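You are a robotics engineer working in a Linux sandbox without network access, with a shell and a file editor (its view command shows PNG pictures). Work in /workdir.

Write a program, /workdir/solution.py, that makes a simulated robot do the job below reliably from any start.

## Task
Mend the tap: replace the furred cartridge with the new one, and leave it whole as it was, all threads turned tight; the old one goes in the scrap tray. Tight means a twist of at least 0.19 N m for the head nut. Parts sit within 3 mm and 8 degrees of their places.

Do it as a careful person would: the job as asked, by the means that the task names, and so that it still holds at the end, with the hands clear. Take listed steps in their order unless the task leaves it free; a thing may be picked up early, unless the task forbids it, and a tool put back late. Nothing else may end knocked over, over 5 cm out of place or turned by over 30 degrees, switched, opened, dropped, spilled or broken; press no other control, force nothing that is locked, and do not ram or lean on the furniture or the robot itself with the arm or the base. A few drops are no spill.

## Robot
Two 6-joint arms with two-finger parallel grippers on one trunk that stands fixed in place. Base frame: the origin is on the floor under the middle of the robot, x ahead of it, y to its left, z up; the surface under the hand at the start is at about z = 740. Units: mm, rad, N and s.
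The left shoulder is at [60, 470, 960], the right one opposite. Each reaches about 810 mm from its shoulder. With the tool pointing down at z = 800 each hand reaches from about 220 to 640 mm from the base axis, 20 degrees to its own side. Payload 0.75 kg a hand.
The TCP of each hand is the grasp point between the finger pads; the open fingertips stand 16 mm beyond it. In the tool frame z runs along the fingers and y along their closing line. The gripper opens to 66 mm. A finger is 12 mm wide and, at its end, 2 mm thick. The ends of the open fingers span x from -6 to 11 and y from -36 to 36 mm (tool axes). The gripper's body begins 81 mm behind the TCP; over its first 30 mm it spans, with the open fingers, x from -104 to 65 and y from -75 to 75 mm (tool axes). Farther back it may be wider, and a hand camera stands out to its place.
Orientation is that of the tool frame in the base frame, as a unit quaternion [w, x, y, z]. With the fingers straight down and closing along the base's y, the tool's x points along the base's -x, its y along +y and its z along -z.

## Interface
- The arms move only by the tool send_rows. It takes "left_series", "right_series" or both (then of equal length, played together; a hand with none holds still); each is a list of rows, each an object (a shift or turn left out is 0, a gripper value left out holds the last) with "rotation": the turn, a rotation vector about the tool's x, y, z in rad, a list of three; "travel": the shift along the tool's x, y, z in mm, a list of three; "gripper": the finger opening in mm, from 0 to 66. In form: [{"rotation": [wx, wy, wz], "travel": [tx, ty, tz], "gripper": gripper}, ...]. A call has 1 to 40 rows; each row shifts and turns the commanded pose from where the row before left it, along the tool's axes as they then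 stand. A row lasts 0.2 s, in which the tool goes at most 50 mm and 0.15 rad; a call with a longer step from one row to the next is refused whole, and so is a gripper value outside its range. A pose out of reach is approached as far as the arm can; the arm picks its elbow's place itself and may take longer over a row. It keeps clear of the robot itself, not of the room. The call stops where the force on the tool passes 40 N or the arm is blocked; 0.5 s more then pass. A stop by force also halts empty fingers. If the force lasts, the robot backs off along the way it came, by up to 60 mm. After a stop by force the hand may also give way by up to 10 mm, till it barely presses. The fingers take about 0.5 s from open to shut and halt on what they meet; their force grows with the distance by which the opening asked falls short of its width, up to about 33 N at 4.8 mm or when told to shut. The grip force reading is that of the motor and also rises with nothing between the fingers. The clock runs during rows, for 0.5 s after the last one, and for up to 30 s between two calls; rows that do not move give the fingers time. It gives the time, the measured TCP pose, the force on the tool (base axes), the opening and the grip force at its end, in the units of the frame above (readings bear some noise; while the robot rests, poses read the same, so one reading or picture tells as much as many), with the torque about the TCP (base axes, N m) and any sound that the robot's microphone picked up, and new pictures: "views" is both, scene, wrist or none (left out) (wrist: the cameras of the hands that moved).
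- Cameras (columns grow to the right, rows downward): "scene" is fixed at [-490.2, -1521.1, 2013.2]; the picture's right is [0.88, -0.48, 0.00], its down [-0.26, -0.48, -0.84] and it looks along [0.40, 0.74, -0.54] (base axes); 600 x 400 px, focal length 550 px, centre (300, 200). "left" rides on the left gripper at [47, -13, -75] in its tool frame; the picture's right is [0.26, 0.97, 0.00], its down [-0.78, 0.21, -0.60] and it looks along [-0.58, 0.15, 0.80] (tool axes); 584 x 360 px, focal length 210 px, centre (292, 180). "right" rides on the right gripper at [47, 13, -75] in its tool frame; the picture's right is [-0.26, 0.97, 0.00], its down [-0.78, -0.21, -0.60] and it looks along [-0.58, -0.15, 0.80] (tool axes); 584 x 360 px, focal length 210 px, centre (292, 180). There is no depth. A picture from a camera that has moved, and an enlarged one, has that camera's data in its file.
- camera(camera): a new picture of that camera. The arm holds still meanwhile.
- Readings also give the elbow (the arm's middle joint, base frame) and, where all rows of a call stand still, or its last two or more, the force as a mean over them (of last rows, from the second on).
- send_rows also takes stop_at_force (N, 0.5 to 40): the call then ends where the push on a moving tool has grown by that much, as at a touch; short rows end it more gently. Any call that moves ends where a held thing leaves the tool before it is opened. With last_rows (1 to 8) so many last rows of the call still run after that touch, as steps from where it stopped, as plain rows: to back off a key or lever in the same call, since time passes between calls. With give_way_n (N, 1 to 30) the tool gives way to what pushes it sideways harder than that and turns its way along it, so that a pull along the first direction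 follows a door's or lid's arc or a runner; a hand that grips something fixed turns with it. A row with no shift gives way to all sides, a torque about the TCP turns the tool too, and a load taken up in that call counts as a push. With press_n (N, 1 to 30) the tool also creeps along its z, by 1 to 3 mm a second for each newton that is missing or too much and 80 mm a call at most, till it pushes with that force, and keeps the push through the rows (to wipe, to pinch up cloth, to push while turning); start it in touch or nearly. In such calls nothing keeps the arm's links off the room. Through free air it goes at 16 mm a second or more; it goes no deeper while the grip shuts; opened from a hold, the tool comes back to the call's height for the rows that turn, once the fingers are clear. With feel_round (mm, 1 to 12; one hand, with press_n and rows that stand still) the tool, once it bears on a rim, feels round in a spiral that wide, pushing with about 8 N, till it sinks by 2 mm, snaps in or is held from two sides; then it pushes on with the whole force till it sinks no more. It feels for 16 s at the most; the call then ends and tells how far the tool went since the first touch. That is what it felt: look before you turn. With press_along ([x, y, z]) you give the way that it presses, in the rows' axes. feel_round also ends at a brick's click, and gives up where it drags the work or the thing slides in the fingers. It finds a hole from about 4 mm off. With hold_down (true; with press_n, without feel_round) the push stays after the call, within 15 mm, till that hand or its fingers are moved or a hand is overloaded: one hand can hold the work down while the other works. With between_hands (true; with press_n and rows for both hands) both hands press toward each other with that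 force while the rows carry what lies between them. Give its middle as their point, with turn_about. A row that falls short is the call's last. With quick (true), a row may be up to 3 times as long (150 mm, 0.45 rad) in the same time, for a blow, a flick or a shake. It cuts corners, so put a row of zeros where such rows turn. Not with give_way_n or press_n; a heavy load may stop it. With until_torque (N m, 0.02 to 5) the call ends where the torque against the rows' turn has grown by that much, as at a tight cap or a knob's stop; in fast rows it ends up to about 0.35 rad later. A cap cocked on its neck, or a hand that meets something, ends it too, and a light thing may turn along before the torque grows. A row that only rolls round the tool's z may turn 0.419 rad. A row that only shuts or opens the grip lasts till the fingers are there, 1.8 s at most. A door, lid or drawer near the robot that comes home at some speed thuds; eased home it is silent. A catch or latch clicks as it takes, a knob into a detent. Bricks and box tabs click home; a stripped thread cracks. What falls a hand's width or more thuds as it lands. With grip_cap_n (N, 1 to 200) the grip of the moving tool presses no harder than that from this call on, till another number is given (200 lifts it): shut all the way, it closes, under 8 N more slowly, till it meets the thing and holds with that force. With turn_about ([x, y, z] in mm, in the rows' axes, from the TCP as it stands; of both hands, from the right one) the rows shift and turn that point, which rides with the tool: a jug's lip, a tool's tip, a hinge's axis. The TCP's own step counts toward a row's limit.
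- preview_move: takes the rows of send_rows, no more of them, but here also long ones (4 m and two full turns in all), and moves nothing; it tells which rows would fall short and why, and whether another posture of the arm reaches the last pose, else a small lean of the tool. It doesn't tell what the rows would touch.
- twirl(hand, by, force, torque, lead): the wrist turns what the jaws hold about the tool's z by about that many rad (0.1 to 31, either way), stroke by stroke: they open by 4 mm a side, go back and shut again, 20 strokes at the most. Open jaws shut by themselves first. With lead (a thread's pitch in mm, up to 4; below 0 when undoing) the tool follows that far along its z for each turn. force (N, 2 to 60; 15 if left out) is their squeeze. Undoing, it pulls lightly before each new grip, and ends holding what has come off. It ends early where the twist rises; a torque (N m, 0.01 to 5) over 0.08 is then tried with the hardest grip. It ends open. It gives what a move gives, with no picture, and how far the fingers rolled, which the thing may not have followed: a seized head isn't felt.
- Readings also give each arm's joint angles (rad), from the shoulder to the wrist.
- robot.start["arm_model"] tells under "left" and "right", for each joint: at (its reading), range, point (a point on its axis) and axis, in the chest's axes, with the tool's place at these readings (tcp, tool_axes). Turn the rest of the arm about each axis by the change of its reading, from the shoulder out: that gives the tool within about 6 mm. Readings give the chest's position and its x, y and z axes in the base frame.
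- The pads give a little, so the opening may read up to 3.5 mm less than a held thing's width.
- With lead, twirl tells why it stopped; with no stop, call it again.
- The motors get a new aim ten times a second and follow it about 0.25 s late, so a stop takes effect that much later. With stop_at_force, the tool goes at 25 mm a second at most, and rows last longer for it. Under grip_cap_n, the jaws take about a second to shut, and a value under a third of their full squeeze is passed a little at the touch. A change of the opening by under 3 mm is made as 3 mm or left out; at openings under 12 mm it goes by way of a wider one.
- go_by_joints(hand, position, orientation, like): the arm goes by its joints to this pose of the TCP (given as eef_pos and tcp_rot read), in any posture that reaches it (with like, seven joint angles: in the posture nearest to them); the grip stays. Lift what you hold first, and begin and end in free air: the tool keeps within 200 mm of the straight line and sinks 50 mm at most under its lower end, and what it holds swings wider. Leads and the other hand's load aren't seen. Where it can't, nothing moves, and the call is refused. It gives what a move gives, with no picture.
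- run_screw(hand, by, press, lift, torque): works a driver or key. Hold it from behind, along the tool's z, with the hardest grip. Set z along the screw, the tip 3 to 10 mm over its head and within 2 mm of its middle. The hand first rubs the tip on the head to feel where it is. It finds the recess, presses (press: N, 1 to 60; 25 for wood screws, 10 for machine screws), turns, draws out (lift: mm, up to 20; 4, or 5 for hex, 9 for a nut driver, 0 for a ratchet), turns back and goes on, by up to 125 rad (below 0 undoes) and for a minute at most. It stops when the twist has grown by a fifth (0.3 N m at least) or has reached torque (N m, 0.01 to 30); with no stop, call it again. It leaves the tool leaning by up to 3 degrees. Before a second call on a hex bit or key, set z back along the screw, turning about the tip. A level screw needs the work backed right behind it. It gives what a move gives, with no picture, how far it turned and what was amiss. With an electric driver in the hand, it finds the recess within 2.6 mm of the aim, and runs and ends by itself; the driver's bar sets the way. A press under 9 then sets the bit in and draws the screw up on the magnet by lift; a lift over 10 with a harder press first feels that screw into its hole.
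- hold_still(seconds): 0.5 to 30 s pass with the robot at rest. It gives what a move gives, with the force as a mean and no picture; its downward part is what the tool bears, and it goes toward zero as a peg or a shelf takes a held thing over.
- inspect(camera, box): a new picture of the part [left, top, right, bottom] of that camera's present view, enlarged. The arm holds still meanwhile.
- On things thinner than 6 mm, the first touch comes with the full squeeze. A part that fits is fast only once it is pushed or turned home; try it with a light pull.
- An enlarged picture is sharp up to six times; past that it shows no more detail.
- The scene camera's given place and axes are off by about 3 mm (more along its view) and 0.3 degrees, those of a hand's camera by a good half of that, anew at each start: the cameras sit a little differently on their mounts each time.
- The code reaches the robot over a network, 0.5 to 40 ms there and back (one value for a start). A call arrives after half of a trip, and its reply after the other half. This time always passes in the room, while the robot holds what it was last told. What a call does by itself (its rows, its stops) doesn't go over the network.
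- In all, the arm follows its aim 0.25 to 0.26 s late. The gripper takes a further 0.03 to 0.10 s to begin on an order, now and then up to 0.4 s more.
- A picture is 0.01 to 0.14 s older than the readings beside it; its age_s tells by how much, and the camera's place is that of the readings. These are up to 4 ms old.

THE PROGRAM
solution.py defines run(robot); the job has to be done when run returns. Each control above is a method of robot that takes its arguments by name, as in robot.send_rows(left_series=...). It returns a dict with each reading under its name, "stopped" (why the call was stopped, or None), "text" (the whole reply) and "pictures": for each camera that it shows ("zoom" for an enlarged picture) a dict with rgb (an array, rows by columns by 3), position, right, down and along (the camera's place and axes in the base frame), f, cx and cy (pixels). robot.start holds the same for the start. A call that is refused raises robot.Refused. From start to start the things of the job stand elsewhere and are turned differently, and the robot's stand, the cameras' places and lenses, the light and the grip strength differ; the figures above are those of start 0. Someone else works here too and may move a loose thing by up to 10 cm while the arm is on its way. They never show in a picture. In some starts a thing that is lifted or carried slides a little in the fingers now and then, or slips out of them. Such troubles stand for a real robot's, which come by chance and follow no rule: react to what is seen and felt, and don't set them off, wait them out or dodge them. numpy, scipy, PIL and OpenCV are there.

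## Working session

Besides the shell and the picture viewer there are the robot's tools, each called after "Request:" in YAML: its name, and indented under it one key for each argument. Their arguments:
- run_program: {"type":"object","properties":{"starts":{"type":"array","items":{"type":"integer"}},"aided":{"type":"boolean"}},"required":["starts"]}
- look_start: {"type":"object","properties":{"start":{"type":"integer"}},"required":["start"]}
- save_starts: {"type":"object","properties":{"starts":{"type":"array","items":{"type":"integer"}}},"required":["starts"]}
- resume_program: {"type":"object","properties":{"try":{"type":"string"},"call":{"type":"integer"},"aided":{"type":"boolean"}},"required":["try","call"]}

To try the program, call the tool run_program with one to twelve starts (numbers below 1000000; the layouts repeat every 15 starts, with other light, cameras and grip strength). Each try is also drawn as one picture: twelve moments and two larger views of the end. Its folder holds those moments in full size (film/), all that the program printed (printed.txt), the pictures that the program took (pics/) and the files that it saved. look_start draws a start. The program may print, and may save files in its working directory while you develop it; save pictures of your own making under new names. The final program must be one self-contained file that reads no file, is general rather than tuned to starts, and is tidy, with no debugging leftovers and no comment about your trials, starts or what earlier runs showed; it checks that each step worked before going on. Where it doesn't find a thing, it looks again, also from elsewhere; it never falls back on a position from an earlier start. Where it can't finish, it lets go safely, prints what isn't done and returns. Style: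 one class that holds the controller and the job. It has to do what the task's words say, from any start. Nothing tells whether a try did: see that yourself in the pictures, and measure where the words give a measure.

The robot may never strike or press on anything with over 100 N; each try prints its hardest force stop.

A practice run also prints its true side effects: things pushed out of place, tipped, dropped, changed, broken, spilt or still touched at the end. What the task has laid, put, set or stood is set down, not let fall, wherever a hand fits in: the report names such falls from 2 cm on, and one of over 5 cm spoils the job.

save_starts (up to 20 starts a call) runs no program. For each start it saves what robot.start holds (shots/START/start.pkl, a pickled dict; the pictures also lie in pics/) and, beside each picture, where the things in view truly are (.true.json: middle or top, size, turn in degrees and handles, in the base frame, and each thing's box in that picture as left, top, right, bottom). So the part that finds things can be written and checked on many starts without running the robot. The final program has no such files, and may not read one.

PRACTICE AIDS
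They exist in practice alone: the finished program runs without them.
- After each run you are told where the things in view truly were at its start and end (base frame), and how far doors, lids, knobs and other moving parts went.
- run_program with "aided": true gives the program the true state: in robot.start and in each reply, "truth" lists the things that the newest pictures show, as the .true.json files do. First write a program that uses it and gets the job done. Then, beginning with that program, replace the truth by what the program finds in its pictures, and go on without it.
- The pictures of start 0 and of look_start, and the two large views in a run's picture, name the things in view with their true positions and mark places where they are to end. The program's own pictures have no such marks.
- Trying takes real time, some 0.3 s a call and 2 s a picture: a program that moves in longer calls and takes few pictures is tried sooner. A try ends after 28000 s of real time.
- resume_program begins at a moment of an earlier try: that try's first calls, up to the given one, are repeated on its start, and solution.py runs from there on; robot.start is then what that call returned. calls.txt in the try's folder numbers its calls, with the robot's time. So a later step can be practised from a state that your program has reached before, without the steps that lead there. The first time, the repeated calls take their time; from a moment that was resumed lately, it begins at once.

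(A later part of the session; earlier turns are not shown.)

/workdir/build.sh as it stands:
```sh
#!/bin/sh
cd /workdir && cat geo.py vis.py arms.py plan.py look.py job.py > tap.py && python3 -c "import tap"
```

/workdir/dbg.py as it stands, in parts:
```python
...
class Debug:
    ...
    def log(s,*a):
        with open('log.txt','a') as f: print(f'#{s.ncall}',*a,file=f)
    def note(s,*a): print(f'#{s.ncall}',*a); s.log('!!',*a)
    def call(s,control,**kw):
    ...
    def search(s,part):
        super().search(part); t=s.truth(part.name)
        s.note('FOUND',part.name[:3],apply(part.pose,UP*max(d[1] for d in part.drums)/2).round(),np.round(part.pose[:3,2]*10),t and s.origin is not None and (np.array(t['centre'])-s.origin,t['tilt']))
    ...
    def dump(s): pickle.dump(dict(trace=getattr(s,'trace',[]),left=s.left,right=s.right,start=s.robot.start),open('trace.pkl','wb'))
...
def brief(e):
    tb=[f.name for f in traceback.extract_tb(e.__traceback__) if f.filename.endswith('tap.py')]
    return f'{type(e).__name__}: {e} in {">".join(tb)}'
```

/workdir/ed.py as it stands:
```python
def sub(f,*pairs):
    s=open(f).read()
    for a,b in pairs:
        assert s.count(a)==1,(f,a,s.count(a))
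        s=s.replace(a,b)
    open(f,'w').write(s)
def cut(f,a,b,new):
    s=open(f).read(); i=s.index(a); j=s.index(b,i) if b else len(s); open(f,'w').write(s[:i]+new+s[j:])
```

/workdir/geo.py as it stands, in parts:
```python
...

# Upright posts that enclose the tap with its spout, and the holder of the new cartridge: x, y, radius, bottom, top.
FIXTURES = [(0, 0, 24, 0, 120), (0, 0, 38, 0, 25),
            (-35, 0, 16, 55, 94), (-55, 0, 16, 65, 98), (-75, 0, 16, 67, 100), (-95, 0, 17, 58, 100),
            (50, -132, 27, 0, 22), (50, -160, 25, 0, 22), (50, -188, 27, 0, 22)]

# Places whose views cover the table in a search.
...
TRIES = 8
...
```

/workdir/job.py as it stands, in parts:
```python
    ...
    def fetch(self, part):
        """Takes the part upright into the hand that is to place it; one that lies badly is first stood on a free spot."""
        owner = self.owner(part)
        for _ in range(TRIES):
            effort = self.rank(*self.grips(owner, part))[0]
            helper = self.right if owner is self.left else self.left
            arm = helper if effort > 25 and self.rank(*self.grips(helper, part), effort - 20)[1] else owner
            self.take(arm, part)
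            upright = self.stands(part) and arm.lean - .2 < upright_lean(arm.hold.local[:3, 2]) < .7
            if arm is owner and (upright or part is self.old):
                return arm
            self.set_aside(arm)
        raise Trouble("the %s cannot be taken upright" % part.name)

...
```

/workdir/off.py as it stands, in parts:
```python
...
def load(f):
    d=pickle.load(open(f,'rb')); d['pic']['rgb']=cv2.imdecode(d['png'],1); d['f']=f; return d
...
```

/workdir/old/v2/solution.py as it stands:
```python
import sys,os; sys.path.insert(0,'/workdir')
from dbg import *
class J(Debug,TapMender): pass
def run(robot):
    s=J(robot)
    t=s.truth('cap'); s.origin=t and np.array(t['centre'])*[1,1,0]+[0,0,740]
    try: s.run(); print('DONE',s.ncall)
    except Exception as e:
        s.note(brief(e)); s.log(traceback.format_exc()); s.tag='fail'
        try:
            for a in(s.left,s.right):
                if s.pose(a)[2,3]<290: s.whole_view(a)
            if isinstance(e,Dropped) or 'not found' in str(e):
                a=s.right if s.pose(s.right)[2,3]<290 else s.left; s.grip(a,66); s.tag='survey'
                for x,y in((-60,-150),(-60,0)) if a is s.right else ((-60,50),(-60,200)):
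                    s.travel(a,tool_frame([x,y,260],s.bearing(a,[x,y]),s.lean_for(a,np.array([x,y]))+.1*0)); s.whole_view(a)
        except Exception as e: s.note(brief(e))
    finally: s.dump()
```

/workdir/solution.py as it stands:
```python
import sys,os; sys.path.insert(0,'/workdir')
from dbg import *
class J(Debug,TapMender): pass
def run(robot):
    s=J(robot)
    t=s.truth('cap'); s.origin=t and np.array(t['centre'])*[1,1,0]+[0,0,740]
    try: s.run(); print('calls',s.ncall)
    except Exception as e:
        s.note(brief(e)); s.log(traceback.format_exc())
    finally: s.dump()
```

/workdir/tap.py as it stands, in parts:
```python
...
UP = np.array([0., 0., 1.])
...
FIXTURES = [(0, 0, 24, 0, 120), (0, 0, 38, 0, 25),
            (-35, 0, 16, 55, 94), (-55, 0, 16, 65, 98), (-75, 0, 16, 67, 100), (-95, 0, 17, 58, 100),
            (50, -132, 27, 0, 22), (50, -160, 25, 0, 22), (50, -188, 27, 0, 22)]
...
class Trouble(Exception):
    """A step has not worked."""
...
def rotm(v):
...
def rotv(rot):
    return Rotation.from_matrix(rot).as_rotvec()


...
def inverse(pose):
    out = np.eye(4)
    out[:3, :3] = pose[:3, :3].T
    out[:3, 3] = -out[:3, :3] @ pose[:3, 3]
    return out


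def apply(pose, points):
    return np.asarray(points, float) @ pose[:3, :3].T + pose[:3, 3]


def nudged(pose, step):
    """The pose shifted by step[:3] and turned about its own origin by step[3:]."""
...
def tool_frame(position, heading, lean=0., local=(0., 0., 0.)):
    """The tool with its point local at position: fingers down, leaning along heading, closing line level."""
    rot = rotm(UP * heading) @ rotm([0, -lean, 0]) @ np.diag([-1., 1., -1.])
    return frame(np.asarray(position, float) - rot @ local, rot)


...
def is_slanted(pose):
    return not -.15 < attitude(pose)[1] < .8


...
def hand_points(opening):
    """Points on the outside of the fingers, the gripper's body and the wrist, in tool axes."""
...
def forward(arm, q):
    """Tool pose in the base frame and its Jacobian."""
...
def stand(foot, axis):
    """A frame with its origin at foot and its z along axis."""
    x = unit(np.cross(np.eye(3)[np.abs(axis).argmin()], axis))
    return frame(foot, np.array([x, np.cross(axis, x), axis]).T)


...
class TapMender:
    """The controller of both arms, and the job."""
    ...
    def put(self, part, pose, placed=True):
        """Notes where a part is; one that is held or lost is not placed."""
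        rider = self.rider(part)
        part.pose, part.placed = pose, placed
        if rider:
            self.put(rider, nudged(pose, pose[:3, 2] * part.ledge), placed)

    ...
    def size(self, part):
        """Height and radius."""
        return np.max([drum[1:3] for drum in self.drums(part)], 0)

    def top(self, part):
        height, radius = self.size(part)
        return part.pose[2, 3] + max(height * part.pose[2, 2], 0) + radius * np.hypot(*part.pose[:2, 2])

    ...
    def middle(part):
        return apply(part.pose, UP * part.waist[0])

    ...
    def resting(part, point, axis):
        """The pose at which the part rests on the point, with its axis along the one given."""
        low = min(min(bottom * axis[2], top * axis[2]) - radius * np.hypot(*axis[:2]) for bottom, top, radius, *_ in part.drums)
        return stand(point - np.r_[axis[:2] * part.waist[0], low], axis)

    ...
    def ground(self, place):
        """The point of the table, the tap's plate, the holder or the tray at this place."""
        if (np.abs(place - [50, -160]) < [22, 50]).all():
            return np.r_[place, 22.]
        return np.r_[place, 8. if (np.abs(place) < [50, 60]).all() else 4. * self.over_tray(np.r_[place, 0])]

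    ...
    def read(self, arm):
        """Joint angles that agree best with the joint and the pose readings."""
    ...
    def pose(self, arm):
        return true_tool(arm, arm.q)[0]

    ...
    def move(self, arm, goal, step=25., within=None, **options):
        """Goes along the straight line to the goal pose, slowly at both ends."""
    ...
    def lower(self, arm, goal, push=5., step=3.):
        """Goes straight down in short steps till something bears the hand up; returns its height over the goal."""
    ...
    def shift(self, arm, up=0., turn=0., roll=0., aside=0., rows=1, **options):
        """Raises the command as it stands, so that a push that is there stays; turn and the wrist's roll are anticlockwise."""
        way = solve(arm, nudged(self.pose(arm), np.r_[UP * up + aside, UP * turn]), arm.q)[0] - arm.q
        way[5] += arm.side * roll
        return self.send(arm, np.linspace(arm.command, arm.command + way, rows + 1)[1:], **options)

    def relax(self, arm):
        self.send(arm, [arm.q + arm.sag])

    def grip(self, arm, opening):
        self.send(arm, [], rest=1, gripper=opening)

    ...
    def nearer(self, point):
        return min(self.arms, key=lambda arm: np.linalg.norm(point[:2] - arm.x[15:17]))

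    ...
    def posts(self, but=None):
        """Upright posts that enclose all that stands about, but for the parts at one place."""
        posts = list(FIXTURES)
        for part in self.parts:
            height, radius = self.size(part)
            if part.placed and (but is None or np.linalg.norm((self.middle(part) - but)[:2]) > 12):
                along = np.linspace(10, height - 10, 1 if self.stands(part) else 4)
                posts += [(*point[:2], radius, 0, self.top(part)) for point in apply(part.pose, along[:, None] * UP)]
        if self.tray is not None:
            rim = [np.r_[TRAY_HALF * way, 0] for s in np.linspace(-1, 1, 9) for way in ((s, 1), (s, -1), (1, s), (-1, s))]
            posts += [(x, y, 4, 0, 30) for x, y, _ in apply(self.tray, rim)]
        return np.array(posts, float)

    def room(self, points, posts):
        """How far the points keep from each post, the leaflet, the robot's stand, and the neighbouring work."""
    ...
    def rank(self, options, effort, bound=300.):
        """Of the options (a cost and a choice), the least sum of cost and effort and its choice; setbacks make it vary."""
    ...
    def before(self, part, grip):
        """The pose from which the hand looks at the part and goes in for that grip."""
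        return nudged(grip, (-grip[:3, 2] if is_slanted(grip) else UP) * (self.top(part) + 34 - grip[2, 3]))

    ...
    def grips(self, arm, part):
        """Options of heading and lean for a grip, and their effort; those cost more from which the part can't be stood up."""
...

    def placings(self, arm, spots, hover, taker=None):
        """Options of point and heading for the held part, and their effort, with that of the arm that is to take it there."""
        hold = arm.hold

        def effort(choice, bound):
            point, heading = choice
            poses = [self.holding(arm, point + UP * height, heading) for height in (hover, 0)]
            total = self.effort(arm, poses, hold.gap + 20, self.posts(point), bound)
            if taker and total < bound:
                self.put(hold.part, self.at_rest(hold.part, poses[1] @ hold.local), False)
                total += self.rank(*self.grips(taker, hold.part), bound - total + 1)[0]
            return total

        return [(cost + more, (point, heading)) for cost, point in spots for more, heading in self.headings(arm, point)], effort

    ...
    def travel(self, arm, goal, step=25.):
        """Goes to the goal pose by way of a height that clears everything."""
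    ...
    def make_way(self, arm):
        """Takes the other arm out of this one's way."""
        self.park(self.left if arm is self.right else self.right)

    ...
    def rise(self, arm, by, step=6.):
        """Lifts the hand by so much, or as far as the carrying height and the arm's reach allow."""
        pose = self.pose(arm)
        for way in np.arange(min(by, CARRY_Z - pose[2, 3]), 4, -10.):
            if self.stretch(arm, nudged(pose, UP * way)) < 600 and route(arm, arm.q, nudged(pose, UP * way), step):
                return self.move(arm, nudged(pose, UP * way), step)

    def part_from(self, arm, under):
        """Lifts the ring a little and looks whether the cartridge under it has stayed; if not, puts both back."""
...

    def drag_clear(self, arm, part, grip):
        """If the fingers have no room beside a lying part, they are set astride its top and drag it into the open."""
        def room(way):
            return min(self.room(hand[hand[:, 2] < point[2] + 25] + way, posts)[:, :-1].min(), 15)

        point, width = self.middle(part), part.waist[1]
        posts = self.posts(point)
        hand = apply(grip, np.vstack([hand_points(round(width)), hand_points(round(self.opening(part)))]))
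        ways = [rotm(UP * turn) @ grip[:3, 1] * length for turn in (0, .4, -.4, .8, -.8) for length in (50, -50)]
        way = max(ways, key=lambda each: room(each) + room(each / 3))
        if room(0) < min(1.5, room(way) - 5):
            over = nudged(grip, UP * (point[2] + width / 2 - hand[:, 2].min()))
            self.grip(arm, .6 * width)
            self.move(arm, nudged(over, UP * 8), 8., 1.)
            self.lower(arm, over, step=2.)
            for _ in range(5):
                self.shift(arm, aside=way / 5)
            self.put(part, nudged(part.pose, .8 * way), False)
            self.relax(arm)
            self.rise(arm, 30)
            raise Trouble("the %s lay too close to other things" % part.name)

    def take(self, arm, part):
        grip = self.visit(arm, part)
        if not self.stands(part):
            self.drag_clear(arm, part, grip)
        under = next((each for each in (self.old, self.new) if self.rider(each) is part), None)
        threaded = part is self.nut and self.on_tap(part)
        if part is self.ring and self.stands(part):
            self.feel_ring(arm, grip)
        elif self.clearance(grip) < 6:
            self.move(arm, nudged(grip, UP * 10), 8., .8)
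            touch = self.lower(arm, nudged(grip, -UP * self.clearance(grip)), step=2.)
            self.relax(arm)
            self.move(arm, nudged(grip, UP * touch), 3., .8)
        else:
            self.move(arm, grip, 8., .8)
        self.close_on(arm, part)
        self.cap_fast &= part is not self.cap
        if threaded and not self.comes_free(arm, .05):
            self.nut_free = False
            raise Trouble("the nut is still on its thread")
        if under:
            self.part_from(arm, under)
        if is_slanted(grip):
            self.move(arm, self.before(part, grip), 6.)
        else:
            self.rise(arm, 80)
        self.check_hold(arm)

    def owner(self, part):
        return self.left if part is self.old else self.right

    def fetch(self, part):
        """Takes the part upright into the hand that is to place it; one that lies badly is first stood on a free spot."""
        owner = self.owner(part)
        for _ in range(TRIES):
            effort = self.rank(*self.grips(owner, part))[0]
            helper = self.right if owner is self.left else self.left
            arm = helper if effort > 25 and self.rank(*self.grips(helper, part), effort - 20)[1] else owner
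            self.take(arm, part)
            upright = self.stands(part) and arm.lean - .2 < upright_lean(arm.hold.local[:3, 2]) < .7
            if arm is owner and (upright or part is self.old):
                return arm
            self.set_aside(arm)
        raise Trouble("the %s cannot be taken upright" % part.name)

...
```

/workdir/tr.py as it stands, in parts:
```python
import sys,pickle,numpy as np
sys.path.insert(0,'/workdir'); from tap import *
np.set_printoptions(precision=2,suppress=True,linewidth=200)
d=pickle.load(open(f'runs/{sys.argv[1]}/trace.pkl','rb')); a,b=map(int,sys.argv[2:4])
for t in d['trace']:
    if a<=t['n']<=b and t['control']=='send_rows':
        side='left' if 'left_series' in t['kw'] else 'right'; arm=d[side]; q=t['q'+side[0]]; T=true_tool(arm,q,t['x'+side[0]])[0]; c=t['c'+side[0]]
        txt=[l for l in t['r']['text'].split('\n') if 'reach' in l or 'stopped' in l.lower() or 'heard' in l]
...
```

View /tmp/m.png

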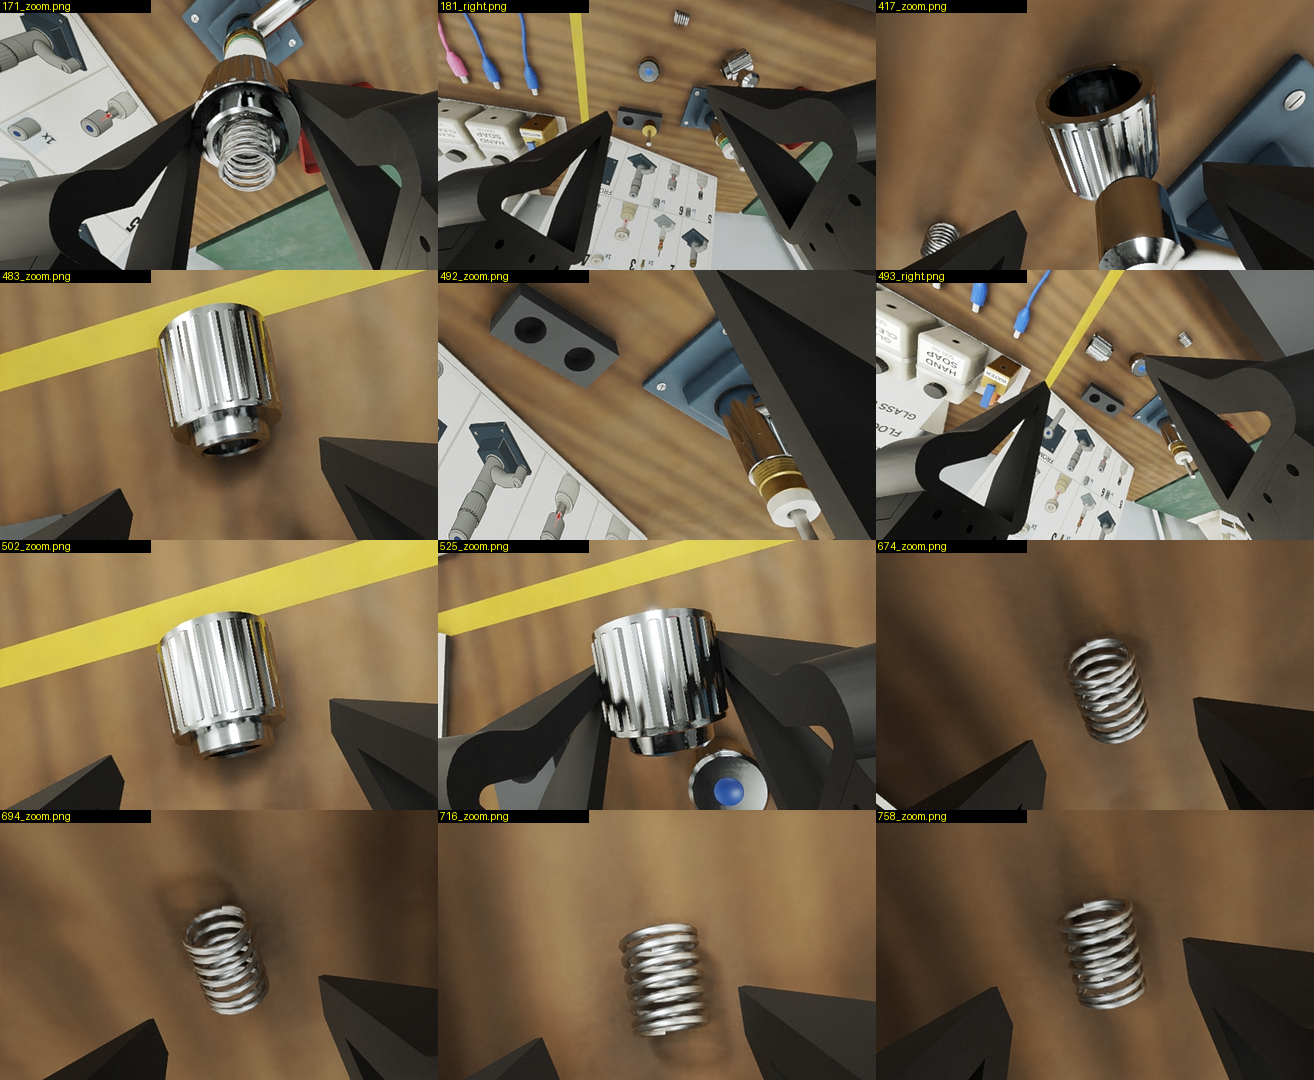

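```bash
cd /workdir/runs/049_start305; python3 - <<'E'
import os
calls=[l.split() for l in open('calls.txt')]
pc=[c for c in calls if c[3] in('inspect','camera')]
pics=sorted(f for f in os.listdir('pics') if f.endswith('png') and not f.startswith('000'))
print(len(pc),len(pics))
print(' '.join(f'{p[:3]}=#{c[0]}' for p,c in zip(pics,pc) if int(p[:3])>340))
print(' '.join(f'{c[0]}:{c[1]}' for c in calls[340:386]))
E
ls ../../shots | tr '\n' ' '
```

```text
123 123
344=#300 347=#303 349=#305 363=#318 367=#322 372=#327 373=#328 382=#337 387=#341 388=#342 410=#364 411=#365 417=#370 483=#434 492=#443 493=#444 494=#445 495=#446 496=#447 498=#448 502=#452 525=#474 529=#478 545=#494 548=#497 558=#506 562=#510 563=#511 598=#546 599=#547 602=#550 603=#551 666=#611 667=#612 674=#619 694=#638 716=#660 732=#675 758=#700
341:647.5 342:648.6 343:651.6 344:652.4 345:653.1 346:654.0 347:654.7 348:655.4 349:656.1 350:656.9 351:657.6 352:658.3 353:659.0 354:659.8 355:660.5 356:661.2 357:662.0 358:662.7 359:663.4 360:664.3 361:666.5 362:667.2 363:668.5 364:668.5 365:669.6 366:671.5 367:676.9 368:680.1 369:681.0 370:681.0 371:683.4 372:684.1 373:684.9 374:685.6 375:686.3 376:687.0 377:687.8 378:688.5 379:689.9 380:692.6 381:693.4 382:694.1 383:694.8 384:697.0 385:697.7 386:698.5
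0 1 10 11 12 13 14 2 3 4 5 5000 5001 5002 5003 5004 5005 5006 5007 5008 5009 5010 5011 5012 5013 5014 5015 5016 5017 5018 5019 6 7 8 9 
```

Request:
save_starts:
  starts: [305]

```text
shots/305: start.pkl, pics/000_scene.true.json, pics/000_right.true.json, pics/000_left.true.json
```

```bash
cd /workdir; cat > sol_set.py <<'E'
import sys,os; sys.path.insert(0,'/workdir')
from dbg import *
CFG=json.load(open('/workdir/set.json'))
class J(Debug,TapMender):
    def attempt(s,a):
        if s.ncall>CFG['limit']: raise RuntimeError('enough')
        super().attempt(a)
def run(robot):
    now=robot.start; robot.start=pickle.load(open(f"/workdir/shots/{CFG['start']}/start.pkl",'rb'))
    s=J(robot); s.origin=np.array(CFG['tap']+[740.]); s.now.update({k:v for k,v in now.items() if k!='pictures'})
    for arm in s.arms:
        s.read(arm); arm.command=arm.q.copy(); n=arm.name
        s.call('go_by_joints',hand=n,position=list(s.now[n+'_eef_pos']),orientation=list(s.now[n+'_tcp_rot']),like=list(s.now[n+'_joint angles']))
    exec(CFG['code'])
    try: s.run(); print('calls',s.ncall)
    except Exception as e:
        s.note(brief(e)); s.log(traceback.format_exc())
    finally: s.dump()
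E
python3 - <<'E'
import json
json.dump(dict(start=305,tap=[396,-40],limit=260,code='''
s.old.pose=stand(np.r_[-20,200,4.],UP); s.new.pose=stand(UP*86,UP); s.cap.pose=stand(np.r_[-69,-157,0.],UP)
s.spring.pose=s.resting(s.spring,np.r_[-155,-119,0.],np.r_[1.,0,0]); s.cap_fast=False
'''),open('set.json','w'))
E
cp sol_set.py solution.py
```

```text
(no output)
```

Request:
resume_program:
  try: "049_start305"
  call: 612
  aided: true

```text
start 305: the program ran to its end; ended at 1384 s after 176 calls; force stops 7, the hardest at 45 N; side effects: none; picture: runs/052_start305/film.png
truly, at the start (base frame, mm): new cartridge middle [446.0, -175.0, 789.0], turned -90.0 degrees; head nut middle [396.0, -40.0, 871.0], turned -90.0 degrees; push cap middle [396.0, -40.0, 904.0], turned -90.0 degrees; scrap top [377.0, 161.0, 744.0], turned -114.0 degrees; scrap tray middle [377.0, 161.0, 755.0], turned -114.0 degrees; leaflet middle [651.0, -150.0, 873.0], turned -108.0 degrees; blue connector middle [398.0, -424.0, 748.0], turned -90.0 degrees; blue tube middle [270.0, -460.0, 743.0]; blue connector middle [398.0, -496.0, 748.0], turned -90.0 degrees
truly, at the end (base frame, mm): new cartridge middle [396.0, -40.0, 871.0], turned -104.0 degrees; return spring middle [241.0, -159.0, 749.0], turned 177.0 degrees; head nut middle [396.0, -40.0, 872.0], turned 121.0 degrees; push cap middle [327.0, -197.0, 758.0], turned -67.0 degrees; furred cartridge middle [376.0, 160.0, 789.0], turned -106.0 degrees; scrap top [377.0, 161.0, 744.0], turned -114.0 degrees; blue tube middle [270.0, -460.0, 743.0]; blue connector middle [398.0, -424.0, 748.0], turned -90.0 degrees; scrap tray middle [377.0, 161.0, 755.0], turned -114.0 degrees; blue connector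 middle [398.0, -496.0, 748.0], turned -90.0 degrees; pink connector middle [398.0, -554.0, 748.0], turned -90.0 degrees
#40 at_spr r=0.76 step=[-10.3  -0.8   0.7] [-0. -1. -5.] at [-165. -120.    9.] ax [10. -1.  0.]
#45 at_spr r=0.00 step=[12.1  4.5 -0.1] [ 0.  1. -0.] at [-153. -115.    9.] ax [10. -1.  0.]
#45 spring is not where it was | put_on>fetch>take>visit>locate
#63 FOUND spr [-156. -118.    8.] [ -0. -10.   0.] (array([-155., -119.,    9.]), 90)
#82 right arm was stopped (out of reach) | put_on>fetch>take>lower>follow
#104 right arm was stopped (out of reach) | put_on>fetch>take>lower>follow
#113 right arm was stopped (out of reach) | put_on>fetch>take>visit>travel
#122 right arm was stopped (out of reach) | put_on>fetch>take>visit>travel
#132 left arm was stopped (out of reach) | put_on>fetch>take>visit>travel
#147 right arm was stopped (out of reach) | put_on>fetch>take>drag_clear>move
#169 right arm was stopped (out of reach) | put_on>fetch>take>lower>follow
Not done: fit the spring; feel the spring; fit the cap.
calls 176
```

```bash
cd /workdir; python3 tr.py 052_start305 60 176 330 | grep -v "^.* l 1 .*g 66.0 $" | awk '/reach/{print prev; print; next}{prev=$0}' | cut -c1-480; grep -n "lower\|close\|at_spr" runs/052_start305/log.txt | cut -c1-200
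```

```text
80 r 1 [-155 -123   30] [-1.62  0.29] q [ 1.11  0.54  1.88 -0.13  0.98  2.88] dc 0.02 Fz 2.2 g 40.0 
81 r 1 [-155 -123   30] [-1.62  0.29] q [ 1.11  0.54  1.88 -0.13  0.98  2.88] dc 0.02 Fz 2.2 g 40.0 right hand out of reach, approached as far as the arm can: row 1 (row 1: the arm would meet the robot's body; short by 4.0 mm and 0.0 rad)
102 r 1 [-155 -121   23] [ 1.48 -0.  ] q [ 1.05  0.44  2.08  0.01  0.61 -0.37] dc 0.05 Fz 3.0 g 40.0 
103 r 1 [-155 -121   23] [ 1.48 -0.  ] q [ 1.05  0.44  2.08  0.01  0.61 -0.37] dc 0.05 Fz 2.5 g 40.0 right hand out of reach, approached as far as the arm can: row 1 (row 1: the arm would meet the robot's body; short by 3.0 mm and 0.0 rad)
111 r 7 [-155 -142  232] [ 1.01 -0.  ] q [ 1.01 -0.02  1.91  0.01  1.25  0.06] dc 0.04 Fz 0.7 g 60.1 
112 r 37 [-161 -153   54] [-1.48 -0.55] q [0.77 0.23 2.5  1.52 0.38 0.87] dc 0.31 Fz 1.4 g 60.1 right hand out of reach, approached as far as the arm can: row 36 (row 36: the arm would meet the robot's body; short by 4.0 mm and 0.052 rad)
115 l 1 [-140  365  307] [-0.49  0.03] q [ 0.66 -0.38  2.   -0.07  1.52  0.17] dc 0.01 Fz 0.4 g 65.9 
116 r 1 [-166 -156   53] [-1.27 -0.52] q [0.76 0.24 2.47 1.29 0.44 0.88] dc 0.02 Fz 2.0 g 60.1 right hand out of reach, approached as far as the arm can: row 1 (row 1: the arm would meet the robot's body; short by 14.0 mm and 0.035 rad)
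120 r 12 [-154 -125  226] [1.54 0.6 ] q [ 0.83 -0.22  2.26  0.6   0.71 -1.03] dc 0.02 Fz 2.3 g 65.9 
121 r 15 [-160 -127   76] [1.55 0.58] q [ 0.83  0.18  2.45  1.42  0.37 -1.97] dc 0.35 Fz 2.9 g 65.9 right hand out of reach, approached as far as the arm can: row 12 (row 12: the arm would meet the robot's body; short by 3.0 mm and 0.0 rad)
130 l 31 [-156 -121  221] [-1.59  0.54] q [ 1.26  0.86  0.65  0.12  1.16 -0.37] dc 0.04 Fz -3.3 g 65.9 
131 l 15 [-155 -121   65] [-1.59  0.54] q [ 1.26  0.99  0.94  0.19  0.75 -0.5 ] dc 0.04 Fz 3.2 g 65.9 left hand out of reach, approached as far as the arm can: row 14 (row 14: the arm would meet the robot's body; short by 9.0 mm and 0.0 rad)
145 r 4 [-156 -117   43] [ 1.55 -0.6 ] q [ 1.17  0.7   1.61 -0.21  1.38 -0.23] dc 0.02 Fz -2.1 g 11.2 
146 r 1 [-156 -117   43] [ 1.55 -0.59] q [ 1.17  0.7   1.62 -0.21  1.37 -0.23] dc 0.01 Fz -0.4 g 11.2 right hand out of reach, approached as far as the arm can: row 1 (row 1: the arm would meet the robot's body; short by 8.0 mm and 0.017 rad)
167 r 1 [-155 -121   22] [ 1.43 -0.01] q [ 1.05  0.44  2.08  0.01  0.61 -0.32] dc 0.04 Fz 3.4 g 40.0 
168 r 1 [-155 -121   22] [ 1.43 -0.01] q [ 1.05  0.44  2.08  0.01  0.61 -0.32] dc 0.05 Fz 3.5 g 40.0 right hand out of reach, approached as far as the arm can: row 1 (row 1: the arm would meet the robot's body; short by 3.0 mm and 0.0 rad)
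20:#40 !! at_spr r=0.76 step=[-10.3  -0.8   0.7] [-0. -1. -5.] at [-165. -120.    9.] ax [10. -1.  0.]
22:#45 !! at_spr r=0.00 step=[12.1  4.5 -0.1] [ 0.  1. -0.] at [-153. -115.    9.] ax [10. -1.  0.]
39:#69 at_spr r=1.13 step=[ 0.8 -1.2 -0.4] [ 0.  0. -3.] at [-155. -124.    8.] ax [ -1. -10.  -0.]
41:#82 lower 11(1,4|3) 10(0,2|2) 10(0,2|2) 10(0,2|2) -> None
42:#82 Trouble: the right arm was stopped (out of reach) in put_on>fetch>take>lower>follow
45:#94 at_spr r=1.09 step=[ 0.3  2.1 -0.6] [0. 0. 4.] at [-155. -122.    7.] ax [ -0. -10.  -0.]
47:#104 lower 11(-0,-0|2) 9(-1,-0|2) 6(-1,-2|2) 5(-1,-1|4) 5(-0,-1|3) 5(-0,-1|3) -> None
48:#104 Trouble: the right arm was stopped (out of reach) in put_on>fetch>take>lower>follow
60:#143 at_spr r=1.15 step=[-0.5 -2.6 -0.6] [-1.  0. -7.] at [-156. -125.    7.] ax [ -1. -10.   0.]
65:#155 at_spr r=1.15 step=[ 1.1  2.9 -0.5] [2. 0. 8.] at [-154. -122.    6.] ax [  0. -10.  -0.]
67:#169 lower 10(0,-1|3) 7(-1,-3|2) 5(-1,-2|2) 4(-1,-2|2) 4(-1,-2|2) 4(-1,-2|3) -> None
68:#169 Trouble: the right arm was stopped (out of reach) in put_on>fetch>take>lower>follow
```

```bash
cd /workdir; cat > sol_map.py <<'E'
import sys,os,re; sys.path.insert(0,'/workdir')
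from dbg import *
def run(robot):
    s=TapMender(robot)
    def rows(last,poses):
        out=[]
        for p in poses:
            st,last=inverse(last)@p,p; out.append({"travel":st[:3,3].tolist(),"rotation":rotv(st[:3,:3]).tolist()})
        return out
    arm=s.right; cur=forward(arm,arm.q)[0]; first=True
    for y in (-300,-230,-160,-80,0):
        for h,l in ((1.57,0),(1.57,-.3),(1.,0),(.5,0),(0,0),(0,-.3),(0,-.6),(.6,-.6),(1.,-.6)):
            res=[]
            for z in (758,773,788):
                poses=[tool_frame([340,y,900],h,l),tool_frame([320,y,z],h,l)]+[tool_frame([x,y,z],h,l) for x in range(315,135,-5)]
                r=robot.preview_move(right_series=rows(cur,poses)); t=r['text']
                if first: print(t[:600]); first=False
                m=re.search(r'row (\d+): ([^;]*)',t); k=m and int(m.group(1))
                res.append('-' if not m else f"{320-5*(k-3)}{'' if 'body' in m.group(2) else '('+m.group(2)[:22]+')'}")
            print(y,h,l,*res)
E
cp sol_map.py solution.py
```

```text
(no output)
```

Request:
run_program:
  starts: [305]
  aided: true

```text
start 305: the program ran to its end; ended at 2 s after 135 calls; force stops 0; side effects: none; picture: runs/053_start305/film.png
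truly, at the start (base frame, mm): new cartridge middle [446.0, -175.0, 789.0], turned -90.0 degrees; head nut middle [396.0, -40.0, 871.0], turned -90.0 degrees; push cap middle [396.0, -40.0, 904.0], turned -90.0 degrees; scrap top [377.0, 161.0, 744.0], turned -114.0 degrees; scrap tray middle [377.0, 161.0, 755.0], turned -114.0 degrees; leaflet middle [651.0, -150.0, 873.0], turned -108.0 degrees; blue connector middle [398.0, -424.0, 748.0], turned -90.0 degrees; blue tube middle [270.0, -460.0, 743.0]; blue connector middle [398.0, -496.0, 748.0], turned -90.0 degrees
truly, at the end (base frame, mm): new cartridge middle [446.0, -175.0, 789.0], turned -90.0 degrees; head nut middle [396.0, -40.0, 871.0], turned -90.0 degrees; push cap middle [396.0, -40.0, 904.0], turned -90.0 degrees; scrap top [377.0, 161.0, 744.0], turned -114.0 degrees; scrap tray middle [377.0, 161.0, 755.0], turned -114.0 degrees; leaflet middle [651.0, -150.0, 873.0], turned -108.0 degrees; blue connector middle [398.0, -424.0, 748.0], turned -90.0 degrees; blue tube middle [270.0, -460.0, 743.0]; blue connector middle [398.0, -496.0, 748.0], turned -90.0 degrees
right hand would fall short: row 17, 18, 19, 20, 21, 22, 23, 24, 25, 26, 27, 28, 29, 30, 31, 32, 33, 34, 35, 36, 37, 38 (row 17: the arm would meet the robot's body; short by 4.0 mm and 0.0 rad; no clear posture reaches the last pose from here)
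-300 1.57 0 250 235 235
-300 1.57 -0.3 250 235 235
-300 1.0 0 240 240 235
-300 0.5 0 230 225 225
-300 0 0 230 200 200
-300 0 -0.3 185 185 190
-300 0 -0.6 180 185 190
-300 0.6 -0.6 205 205 205
-300 1.0 -0.6 220 220 220
-230 1.57 0 245 235 230
-230 1.57 -0.3 250 235 235
-230 1.0 0 240 240 235
-230 0.5 0 230 225 220
-230 0 0 230 200 200
-230 0 -0.3 185 185 190
-230 0 -0.6 180 190 190
-230 0.6 -0.6 205 205 205
-230 1.0 -0.6 220 220 220
-160 1.57 0 235 235 230
-160 1.57 -0.3 250 235 235
-160 1.0 0 240 240 235
-160 0.5 0 225 225 220
-160 0 0 230 200 200
-160 0 -0.3 185 185 190
-160 0 -0.6 180 190 190
-160 0.6 -0.6 205 205 205
-160 1.0 -0.6 220 220 220
-80 1.57 0 235 235 230
-80 1.57 -0.3 250 235 235
-80 1.0 0 240 240 235
-80 0.5 0 225 225 220
-80 0 0 230 200 195
-80 0 -0.3 185 185 190
-80 0 -0.6 180 190 190
-80 0.6 -0.6 205 205 205
-80 1.0 -0.6 330(joint 5 at its end (1 ) 330(joint 5 at its end (1 ) 330(joint 5 at its end (1 )
0 1.57 0 330(the arm would meet the) 330(the arm would meet the) 330(the arm would meet the)
0 1.57 -0.3 330(the arm would meet the) 330(the arm would meet the) 330(the arm would meet the)
0 1.0 0 330(the arm would meet the) 330(the arm would meet the) 330(the arm would meet the)
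0 0.5 0 330(the arm would meet the) 330(the arm would meet the) 330(the arm would meet the)
0 0 0 330(the arm would meet the) 330(the arm would meet the) 330(the arm would meet the)
0 0 -0.3 185 185 185
0 0 -0.6 330(the arm is stretched) 330(the arm is stretched) 330(the arm is stretched)
0 0.6 -0.6 330(joint 5 at its end (1 ) 330(joint 5 at its end (1 ) 330(joint 5 at its end (1 )
0 1.0 -0.6 330(joint 5 at its end (1 ) 330(joint 5 at its end (1 ) 330(joint 5 at its end (1 )
```

```bash
cd /workdir; python3 - <<'E'
from ed import *
sub('job.py',('''    def drag_clear(self, arm, part, grip):
''','''    def push(self, arm, part, start, way):
        """Sets the fingertips down at the start pose and moves the part with them along the way; then it is to be found anew."""
        self.move(arm, nudged(start, UP * 8), 8., 1.)
        self.lower(arm, start, step=2.)
        for _ in range(8):
            self.shift(arm, aside=way / 8)
        self.put(part, nudged(part.pose, .8 * way), False)
        self.relax(arm)
        self.rise(arm, 30)
        raise Trouble("the %s had to be moved into the open" % part.name)

    def rake(self, part, bound):
        """Pushes a part that is near the robot outwards from behind, if the effort for that is under the bound."""
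        arm = self.nearer(self.middle(part))
        choice = self.rank(*self.rakes(arm, part), bound)[1]
        if choice:
            self.make_way(arm)
            self.travel(arm, self.before(part, choice[0]), 15.)
            self.grip(arm, 12)
            self.push(arm, part, *choice)

    def drag_clear(self, arm, part, grip):
'''),('''            over = nudged(grip, UP * (point[2] + width / 2 - hand[:, 2].min()))
            self.grip(arm, .6 * width)
            self.move(arm, nudged(over, UP * 8), 8., 1.)
            self.lower(arm, over, step=2.)
            for _ in range(5):
                self.shift(arm, aside=way / 5)
            self.put(part, nudged(part.pose, .8 * way), False)
            self.relax(arm)
            self.rise(arm, 30)
            raise Trouble("the %s lay too close to other things" % part.name)
''','''            self.grip(arm, .6 * width)
            self.push(arm, part, nudged(grip, UP * (point[2] + width / 2 - hand[:, 2].min())), way)

    def draw_out(self, arm):
        """If the part that has just been gripped is under the spout, draws it out by a way on which the hand has room."""
        def overhead(way):
            return self.room((line + way) * [1, 1, 0] + UP * 80, SPOUT)[:, :len(SPOUT)].min() - radius

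        def merit(way):
            beside = min(self.room(hand + share * way, posts).min() for share in (.3, .6, 1))
            return min(overhead(way), 6) + min(beside, 6) - .03 * np.linalg.norm(way)

        pose, posts, (height, radius) = self.pose(arm), self.posts(), self.size(arm.hold.part)
        hand = apply(pose, hand_points(round(arm.gap)))
        line = apply(pose @ arm.hold.local, np.linspace(5, height - 5, 6)[:, None] * UP)
        if line[:, 2].min() < 50 and overhead(0) < 0:
            ways = [rotm(UP * turn) @ [length, 0, 2] for turn in np.arange(12) * np.pi / 6 for length in (20, 35, 50, 70)]
            self.move(arm, nudged(pose, max(ways, key=merit)), 5.)
'''),('''            self.part_from(arm, under)
        if is_slanted(grip):
            self.move(arm, self.before(part, grip), 6.)
''','''            self.part_from(arm, under)
        self.draw_out(arm)
        if is_slanted(grip):
            self.move(arm, self.before(part, self.pose(arm)), 6.)
'''),('''            effort = self.rank(*self.grips(owner, part))[0]
            helper = self.right if owner is self.left else self.left
''','''            effort = self.rank(*self.grips(owner, part))[0]
            if self.middle(part)[0] < owner.x[15] + 200:
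                self.rake(part, effort - 15)
            helper = self.right if owner is self.left else self.left
'''))
sub('plan.py',('''    def placings(self, arm, spots, hover, taker=None):
''','''    def rakes(self, arm, part):
        """Options of a start pose behind a part and a way away from the robot, and their effort."""
        point, (height, radius), options = self.middle(part), self.size(part), []
        for heading in (0., .35, -.35, .7, -.7):
            ahead = rotm(UP * heading)[:, 0]
            along = ahead @ part.pose[:3, 2]
            behind = max(-apply(part.pose, [0 * UP, height * UP]) @ ahead) + point @ ahead + radius * np.sqrt(1 - along ** 2)
            tips = self.ground(point[:2] - ahead[:2] * (behind + 9 + .3 * self.top(part)))
            options.append((abs(heading), (tool_frame(tips, heading, -.3, [0, 0, 18]), 65 * ahead)))

        def effort(choice, bound):
            start, way = choice
            return self.effort(arm, [self.before(part, start), start, nudged(start, way)], 12, self.posts(point), bound)

        return options, effort

    def placings(self, arm, spots, hover, taker=None):
'''),("        posts = list(FIXTURES)\n","        posts = list(FIXTURES)\n"))
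E
grep -n "FIXTURES" *.py | grep -v "^tap.py\|^old\|^b[0-9]\|^sol_v1\|^core"
```

```text
geo.py:27:FIXTURES = [(0, 0, 24, 0, 120), (0, 0, 38, 0, 25),
look.py:37:        tap = np.array(FIXTURES[:6] + [(0, 0, 21, 0, self.top(part)) for part in self.parts if self.on_tap(part)])
plan.py:38:        posts = list(FIXTURES)
```

```bash
cd /workdir; python3 - <<'E'
from ed import *
sub('geo.py',('''# Upright posts that enclose the tap with its spout, and the holder of the new cartridge: x, y, radius, bottom, top.
FIXTURES = [(0, 0, 24, 0, 120), (0, 0, 38, 0, 25),
            (-35, 0, 16, 55, 94), (-55, 0, 16, 65, 98), (-75, 0, 16, 67, 100), (-95, 0, 17, 58, 100),
            (50, -132, 27, 0, 22), (50, -160, 25, 0, 22), (50, -188, 27, 0, 22)]
''','''# Upright posts that enclose the tap's body, its spout, and the holder of the new cartridge: x, y, radius, bottom, top.
BODY = [(0, 0, 24, 0, 120), (0, 0, 38, 0, 25)]
SPOUT = [(-35, 0, 16, 55, 94), (-55, 0, 16, 65, 98), (-75, 0, 16, 67, 100), (-95, 0, 17, 58, 100)]
BLOCK = [(50, -132, 27, 0, 22), (50, -160, 25, 0, 22), (50, -188, 27, 0, 22)]
'''))
sub('look.py',('FIXTURES[:6] +','BODY + SPOUT +'))
sub('plan.py',('posts = list(FIXTURES)','posts = BODY + SPOUT + BLOCK'))
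sub('job.py',('UP * 80, SPOUT)','UP * 80, np.array(SPOUT))'),('''            effort = self.rank(*self.grips(owner, part))[0]
            if self.middle(part)[0] < owner.x[15] + 200:
                self.rake(part, effort - 15)
            helper = self.right if owner is self.left else self.left
            arm = helper if effort > 25 and self.rank(*self.grips(helper, part), effort - 20)[1] else owner
''','''            arm, effort = owner, self.rank(*self.grips(owner, part))[0]
            if effort > 25:
                effort, choice = self.rank(*self.grips(helper, part), effort - 20)
                arm = helper if choice else owner
                if self.middle(part)[0] < owner.x[15] + 200:
                    self.rake(part, effort)
'''),('''        owner = self.owner(part)
        for _ in range(TRIES):
''','''        owner = self.owner(part)
        helper = self.right if owner is self.left else self.left
        for _ in range(TRIES):
'''))
import json
json.dump(dict(start=305,tap=[396,-40],limit=330,code='''
s.old.pose=stand(np.r_[-20,200,4.],UP); s.new.pose=stand(UP*86,UP); s.cap.pose=stand(np.r_[-69,-157,0.],UP)
s.spring.pose=s.resting(s.spring,np.r_[-155,-119,0.],np.r_[0,-1.,0]); s.cap_fast=False
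'''),open('set.json','w'))
E
./build.sh; cp sol_set.py solution.py
```

```text
(no output)
```

Request:
resume_program:
  try: "049_start305"
  call: 612
  aided: true

```text
start 305: the program ran to its end; ended at 1454 s after 325 calls; force stops 0; side effects: none; picture: runs/054_start305/film.png
truly, at the start (base frame, mm): new cartridge middle [446.0, -175.0, 789.0], turned -90.0 degrees; head nut middle [396.0, -40.0, 871.0], turned -90.0 degrees; push cap middle [396.0, -40.0, 904.0], turned -90.0 degrees; scrap top [377.0, 161.0, 744.0], turned -114.0 degrees; scrap tray middle [377.0, 161.0, 755.0], turned -114.0 degrees; leaflet middle [651.0, -150.0, 873.0], turned -108.0 degrees; blue connector middle [398.0, -424.0, 748.0], turned -90.0 degrees; blue tube middle [270.0, -460.0, 743.0]; blue connector middle [398.0, -496.0, 748.0], turned -90.0 degrees
truly, at the end (base frame, mm): head nut middle [396.0, -40.0, 872.0], turned 121.0 degrees; push cap middle [396.0, -40.0, 904.0], turned -61.0 degrees; furred cartridge middle [376.0, 160.0, 789.0], turned -106.0 degrees; scrap top [377.0, 161.0, 744.0], turned -114.0 degrees; blue tube middle [270.0, -460.0, 743.0]; blue connector middle [398.0, -424.0, 748.0], turned -90.0 degrees; scrap tray middle [377.0, 161.0, 755.0], turned -114.0 degrees; blue connector middle [398.0, -496.0, 748.0], turned -90.0 degrees; pink connector middle [398.0, -554.0, 748.0], turned -90.0 degrees
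#53 right arm was stopped (out of reach) | put_on>fetch>take>drag_clear>push
#83 spring had to be moved into the open | put_on>fetch>rake>push
#97 FOUND spr [-114. -124.    8.] [-5. -9.  0.] (array([-114., -126.,    9.]), 90)
#128 held_spr r=1.21 step=[ -0.8  -0.3 -10.5] [ -0. -16.   0.] at [-110. -120.   76.] ax [-5. -8. -3.]
#128 slide spr 12
#179 held_spr r=0.80 step=[-8.7  0.5  7.8] [-0. 11.  0.] at [ -73. -250.   31.] ax [  1. -10.   2.]
#200 at_spr r=1.18 step=[7.8 6.2 1.2] [ 0. -1.  0.] at [ -63. -229.   17.] ax [-0. -0. 10.]
The tap is mended.
calls 325
```

```bash
cd /workdir; python3 - <<'E'
import json
json.dump(dict(start=305,tap=[396,-40],limit=200,code='''
s.old.pose=stand(np.r_[-20,200,4.],UP); s.new.pose=stand(UP*86,UP); s.cap.pose=stand(np.r_[-69,-157,0.],UP)
s.spring.pose=s.resting(s.spring,np.r_[-155,-119,0.],np.r_[0,-1.,0]); s.cap_fast=False
s.nut.pose=s.resting(s.nut,np.r_[-110,0,0.],np.r_[1,0.,0]); s.nut.placed=False; s.nut_tight=False
'''),open('set.json','w'))
E
```

```text
(no output)
```

Request:
resume_program:
  try: "049_start305"
  call: 365
  aided: true

```text
start 305: the program ran to its end; ended at 1142 s after 268 calls; force stops 0; side effects: none; picture: runs/055_start305/film.png
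truly, at the start (base frame, mm): new cartridge middle [446.0, -175.0, 789.0], turned -90.0 degrees; head nut middle [396.0, -40.0, 871.0], turned -90.0 degrees; push cap middle [396.0, -40.0, 904.0], turned -90.0 degrees; scrap top [377.0, 161.0, 744.0], turned -114.0 degrees; scrap tray middle [377.0, 161.0, 755.0], turned -114.0 degrees; leaflet middle [651.0, -150.0, 873.0], turned -108.0 degrees; blue connector middle [398.0, -424.0, 748.0], turned -90.0 degrees; blue tube middle [270.0, -460.0, 743.0]; blue connector middle [398.0, -496.0, 748.0], turned -90.0 degrees
truly, at the end (base frame, mm): new cartridge middle [396.0, -40.0, 871.0], turned -104.0 degrees; thrust ring middle [397.0, -40.0, 877.0], turned -161.0 degrees; return spring middle [241.0, -159.0, 749.0], turned 177.0 degrees; head nut middle [341.0, -289.0, 761.0], turned 37.0 degrees; push cap middle [327.0, -197.0, 758.0], turned -67.0 degrees; furred cartridge middle [376.0, 160.0, 789.0], turned -106.0 degrees; scrap top [377.0, 161.0, 744.0], turned -114.0 degrees; blue connector middle [398.0, -424.0, 748.0], turned -90.0 degrees; blue tube middle [270.0, -460.0, 743.0]; blue connector middle [398.0, -496.0, 748.0], turned -90.0 degrees; pink connector middle [398.0, -554.0, 748.0], turned -90.0 degrees; leaflet middle [651.0, -150.0, 873.0], turned -108.0 degrees; scrap tray middle [377.0, 161.0, 755.0], turned -114.0 degrees
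#60 FOUND nut [-106.    6.   22.] [-7.  7.  0.] (array([-106.,   -3.,   21.]), 90)
#64 at_nut r=0.60 step=[ 1.5 -9.4 -0.9] [1. 1. 7.] at [-102.   -6.   21.] ax [-7.  7.  0.]
#71 right arm cannot reach that far | put_on>fetch>take>draw_out>move
#83 right arm cannot reach that far | put_on>fetch>take>draw_out>move
#123 at_nut r=1.15 step=[  4.  -14.3  -0.7] [0. 0. 4.] at [ -68. -249.   21.] ax [  1. -10.  -0.]
#148 slide nut -8
#160 at_nut r=0.66 step=[ 3.1  2.7 -0.6] [-0. -0.  0.] at [ -65. -230.   17.] ax [-0.  0. 10.]
#160 nut is not where it was | put_on>fetch>set_aside>set_down>visit
#180 FOUND nut [ -67. -232.   27.] [ -0.   0. -10.] None
#211 at_nut r=0.86 step=[ -3.9 -10.4  -1.5] [ 1. -0. -5.] at [ -70. -245.   20.] ax [ 0. 10.  0.]
#268 nut slipped out of the fingers | put_on>seat>bring>travel>move
#268 RuntimeError: enough in run
```

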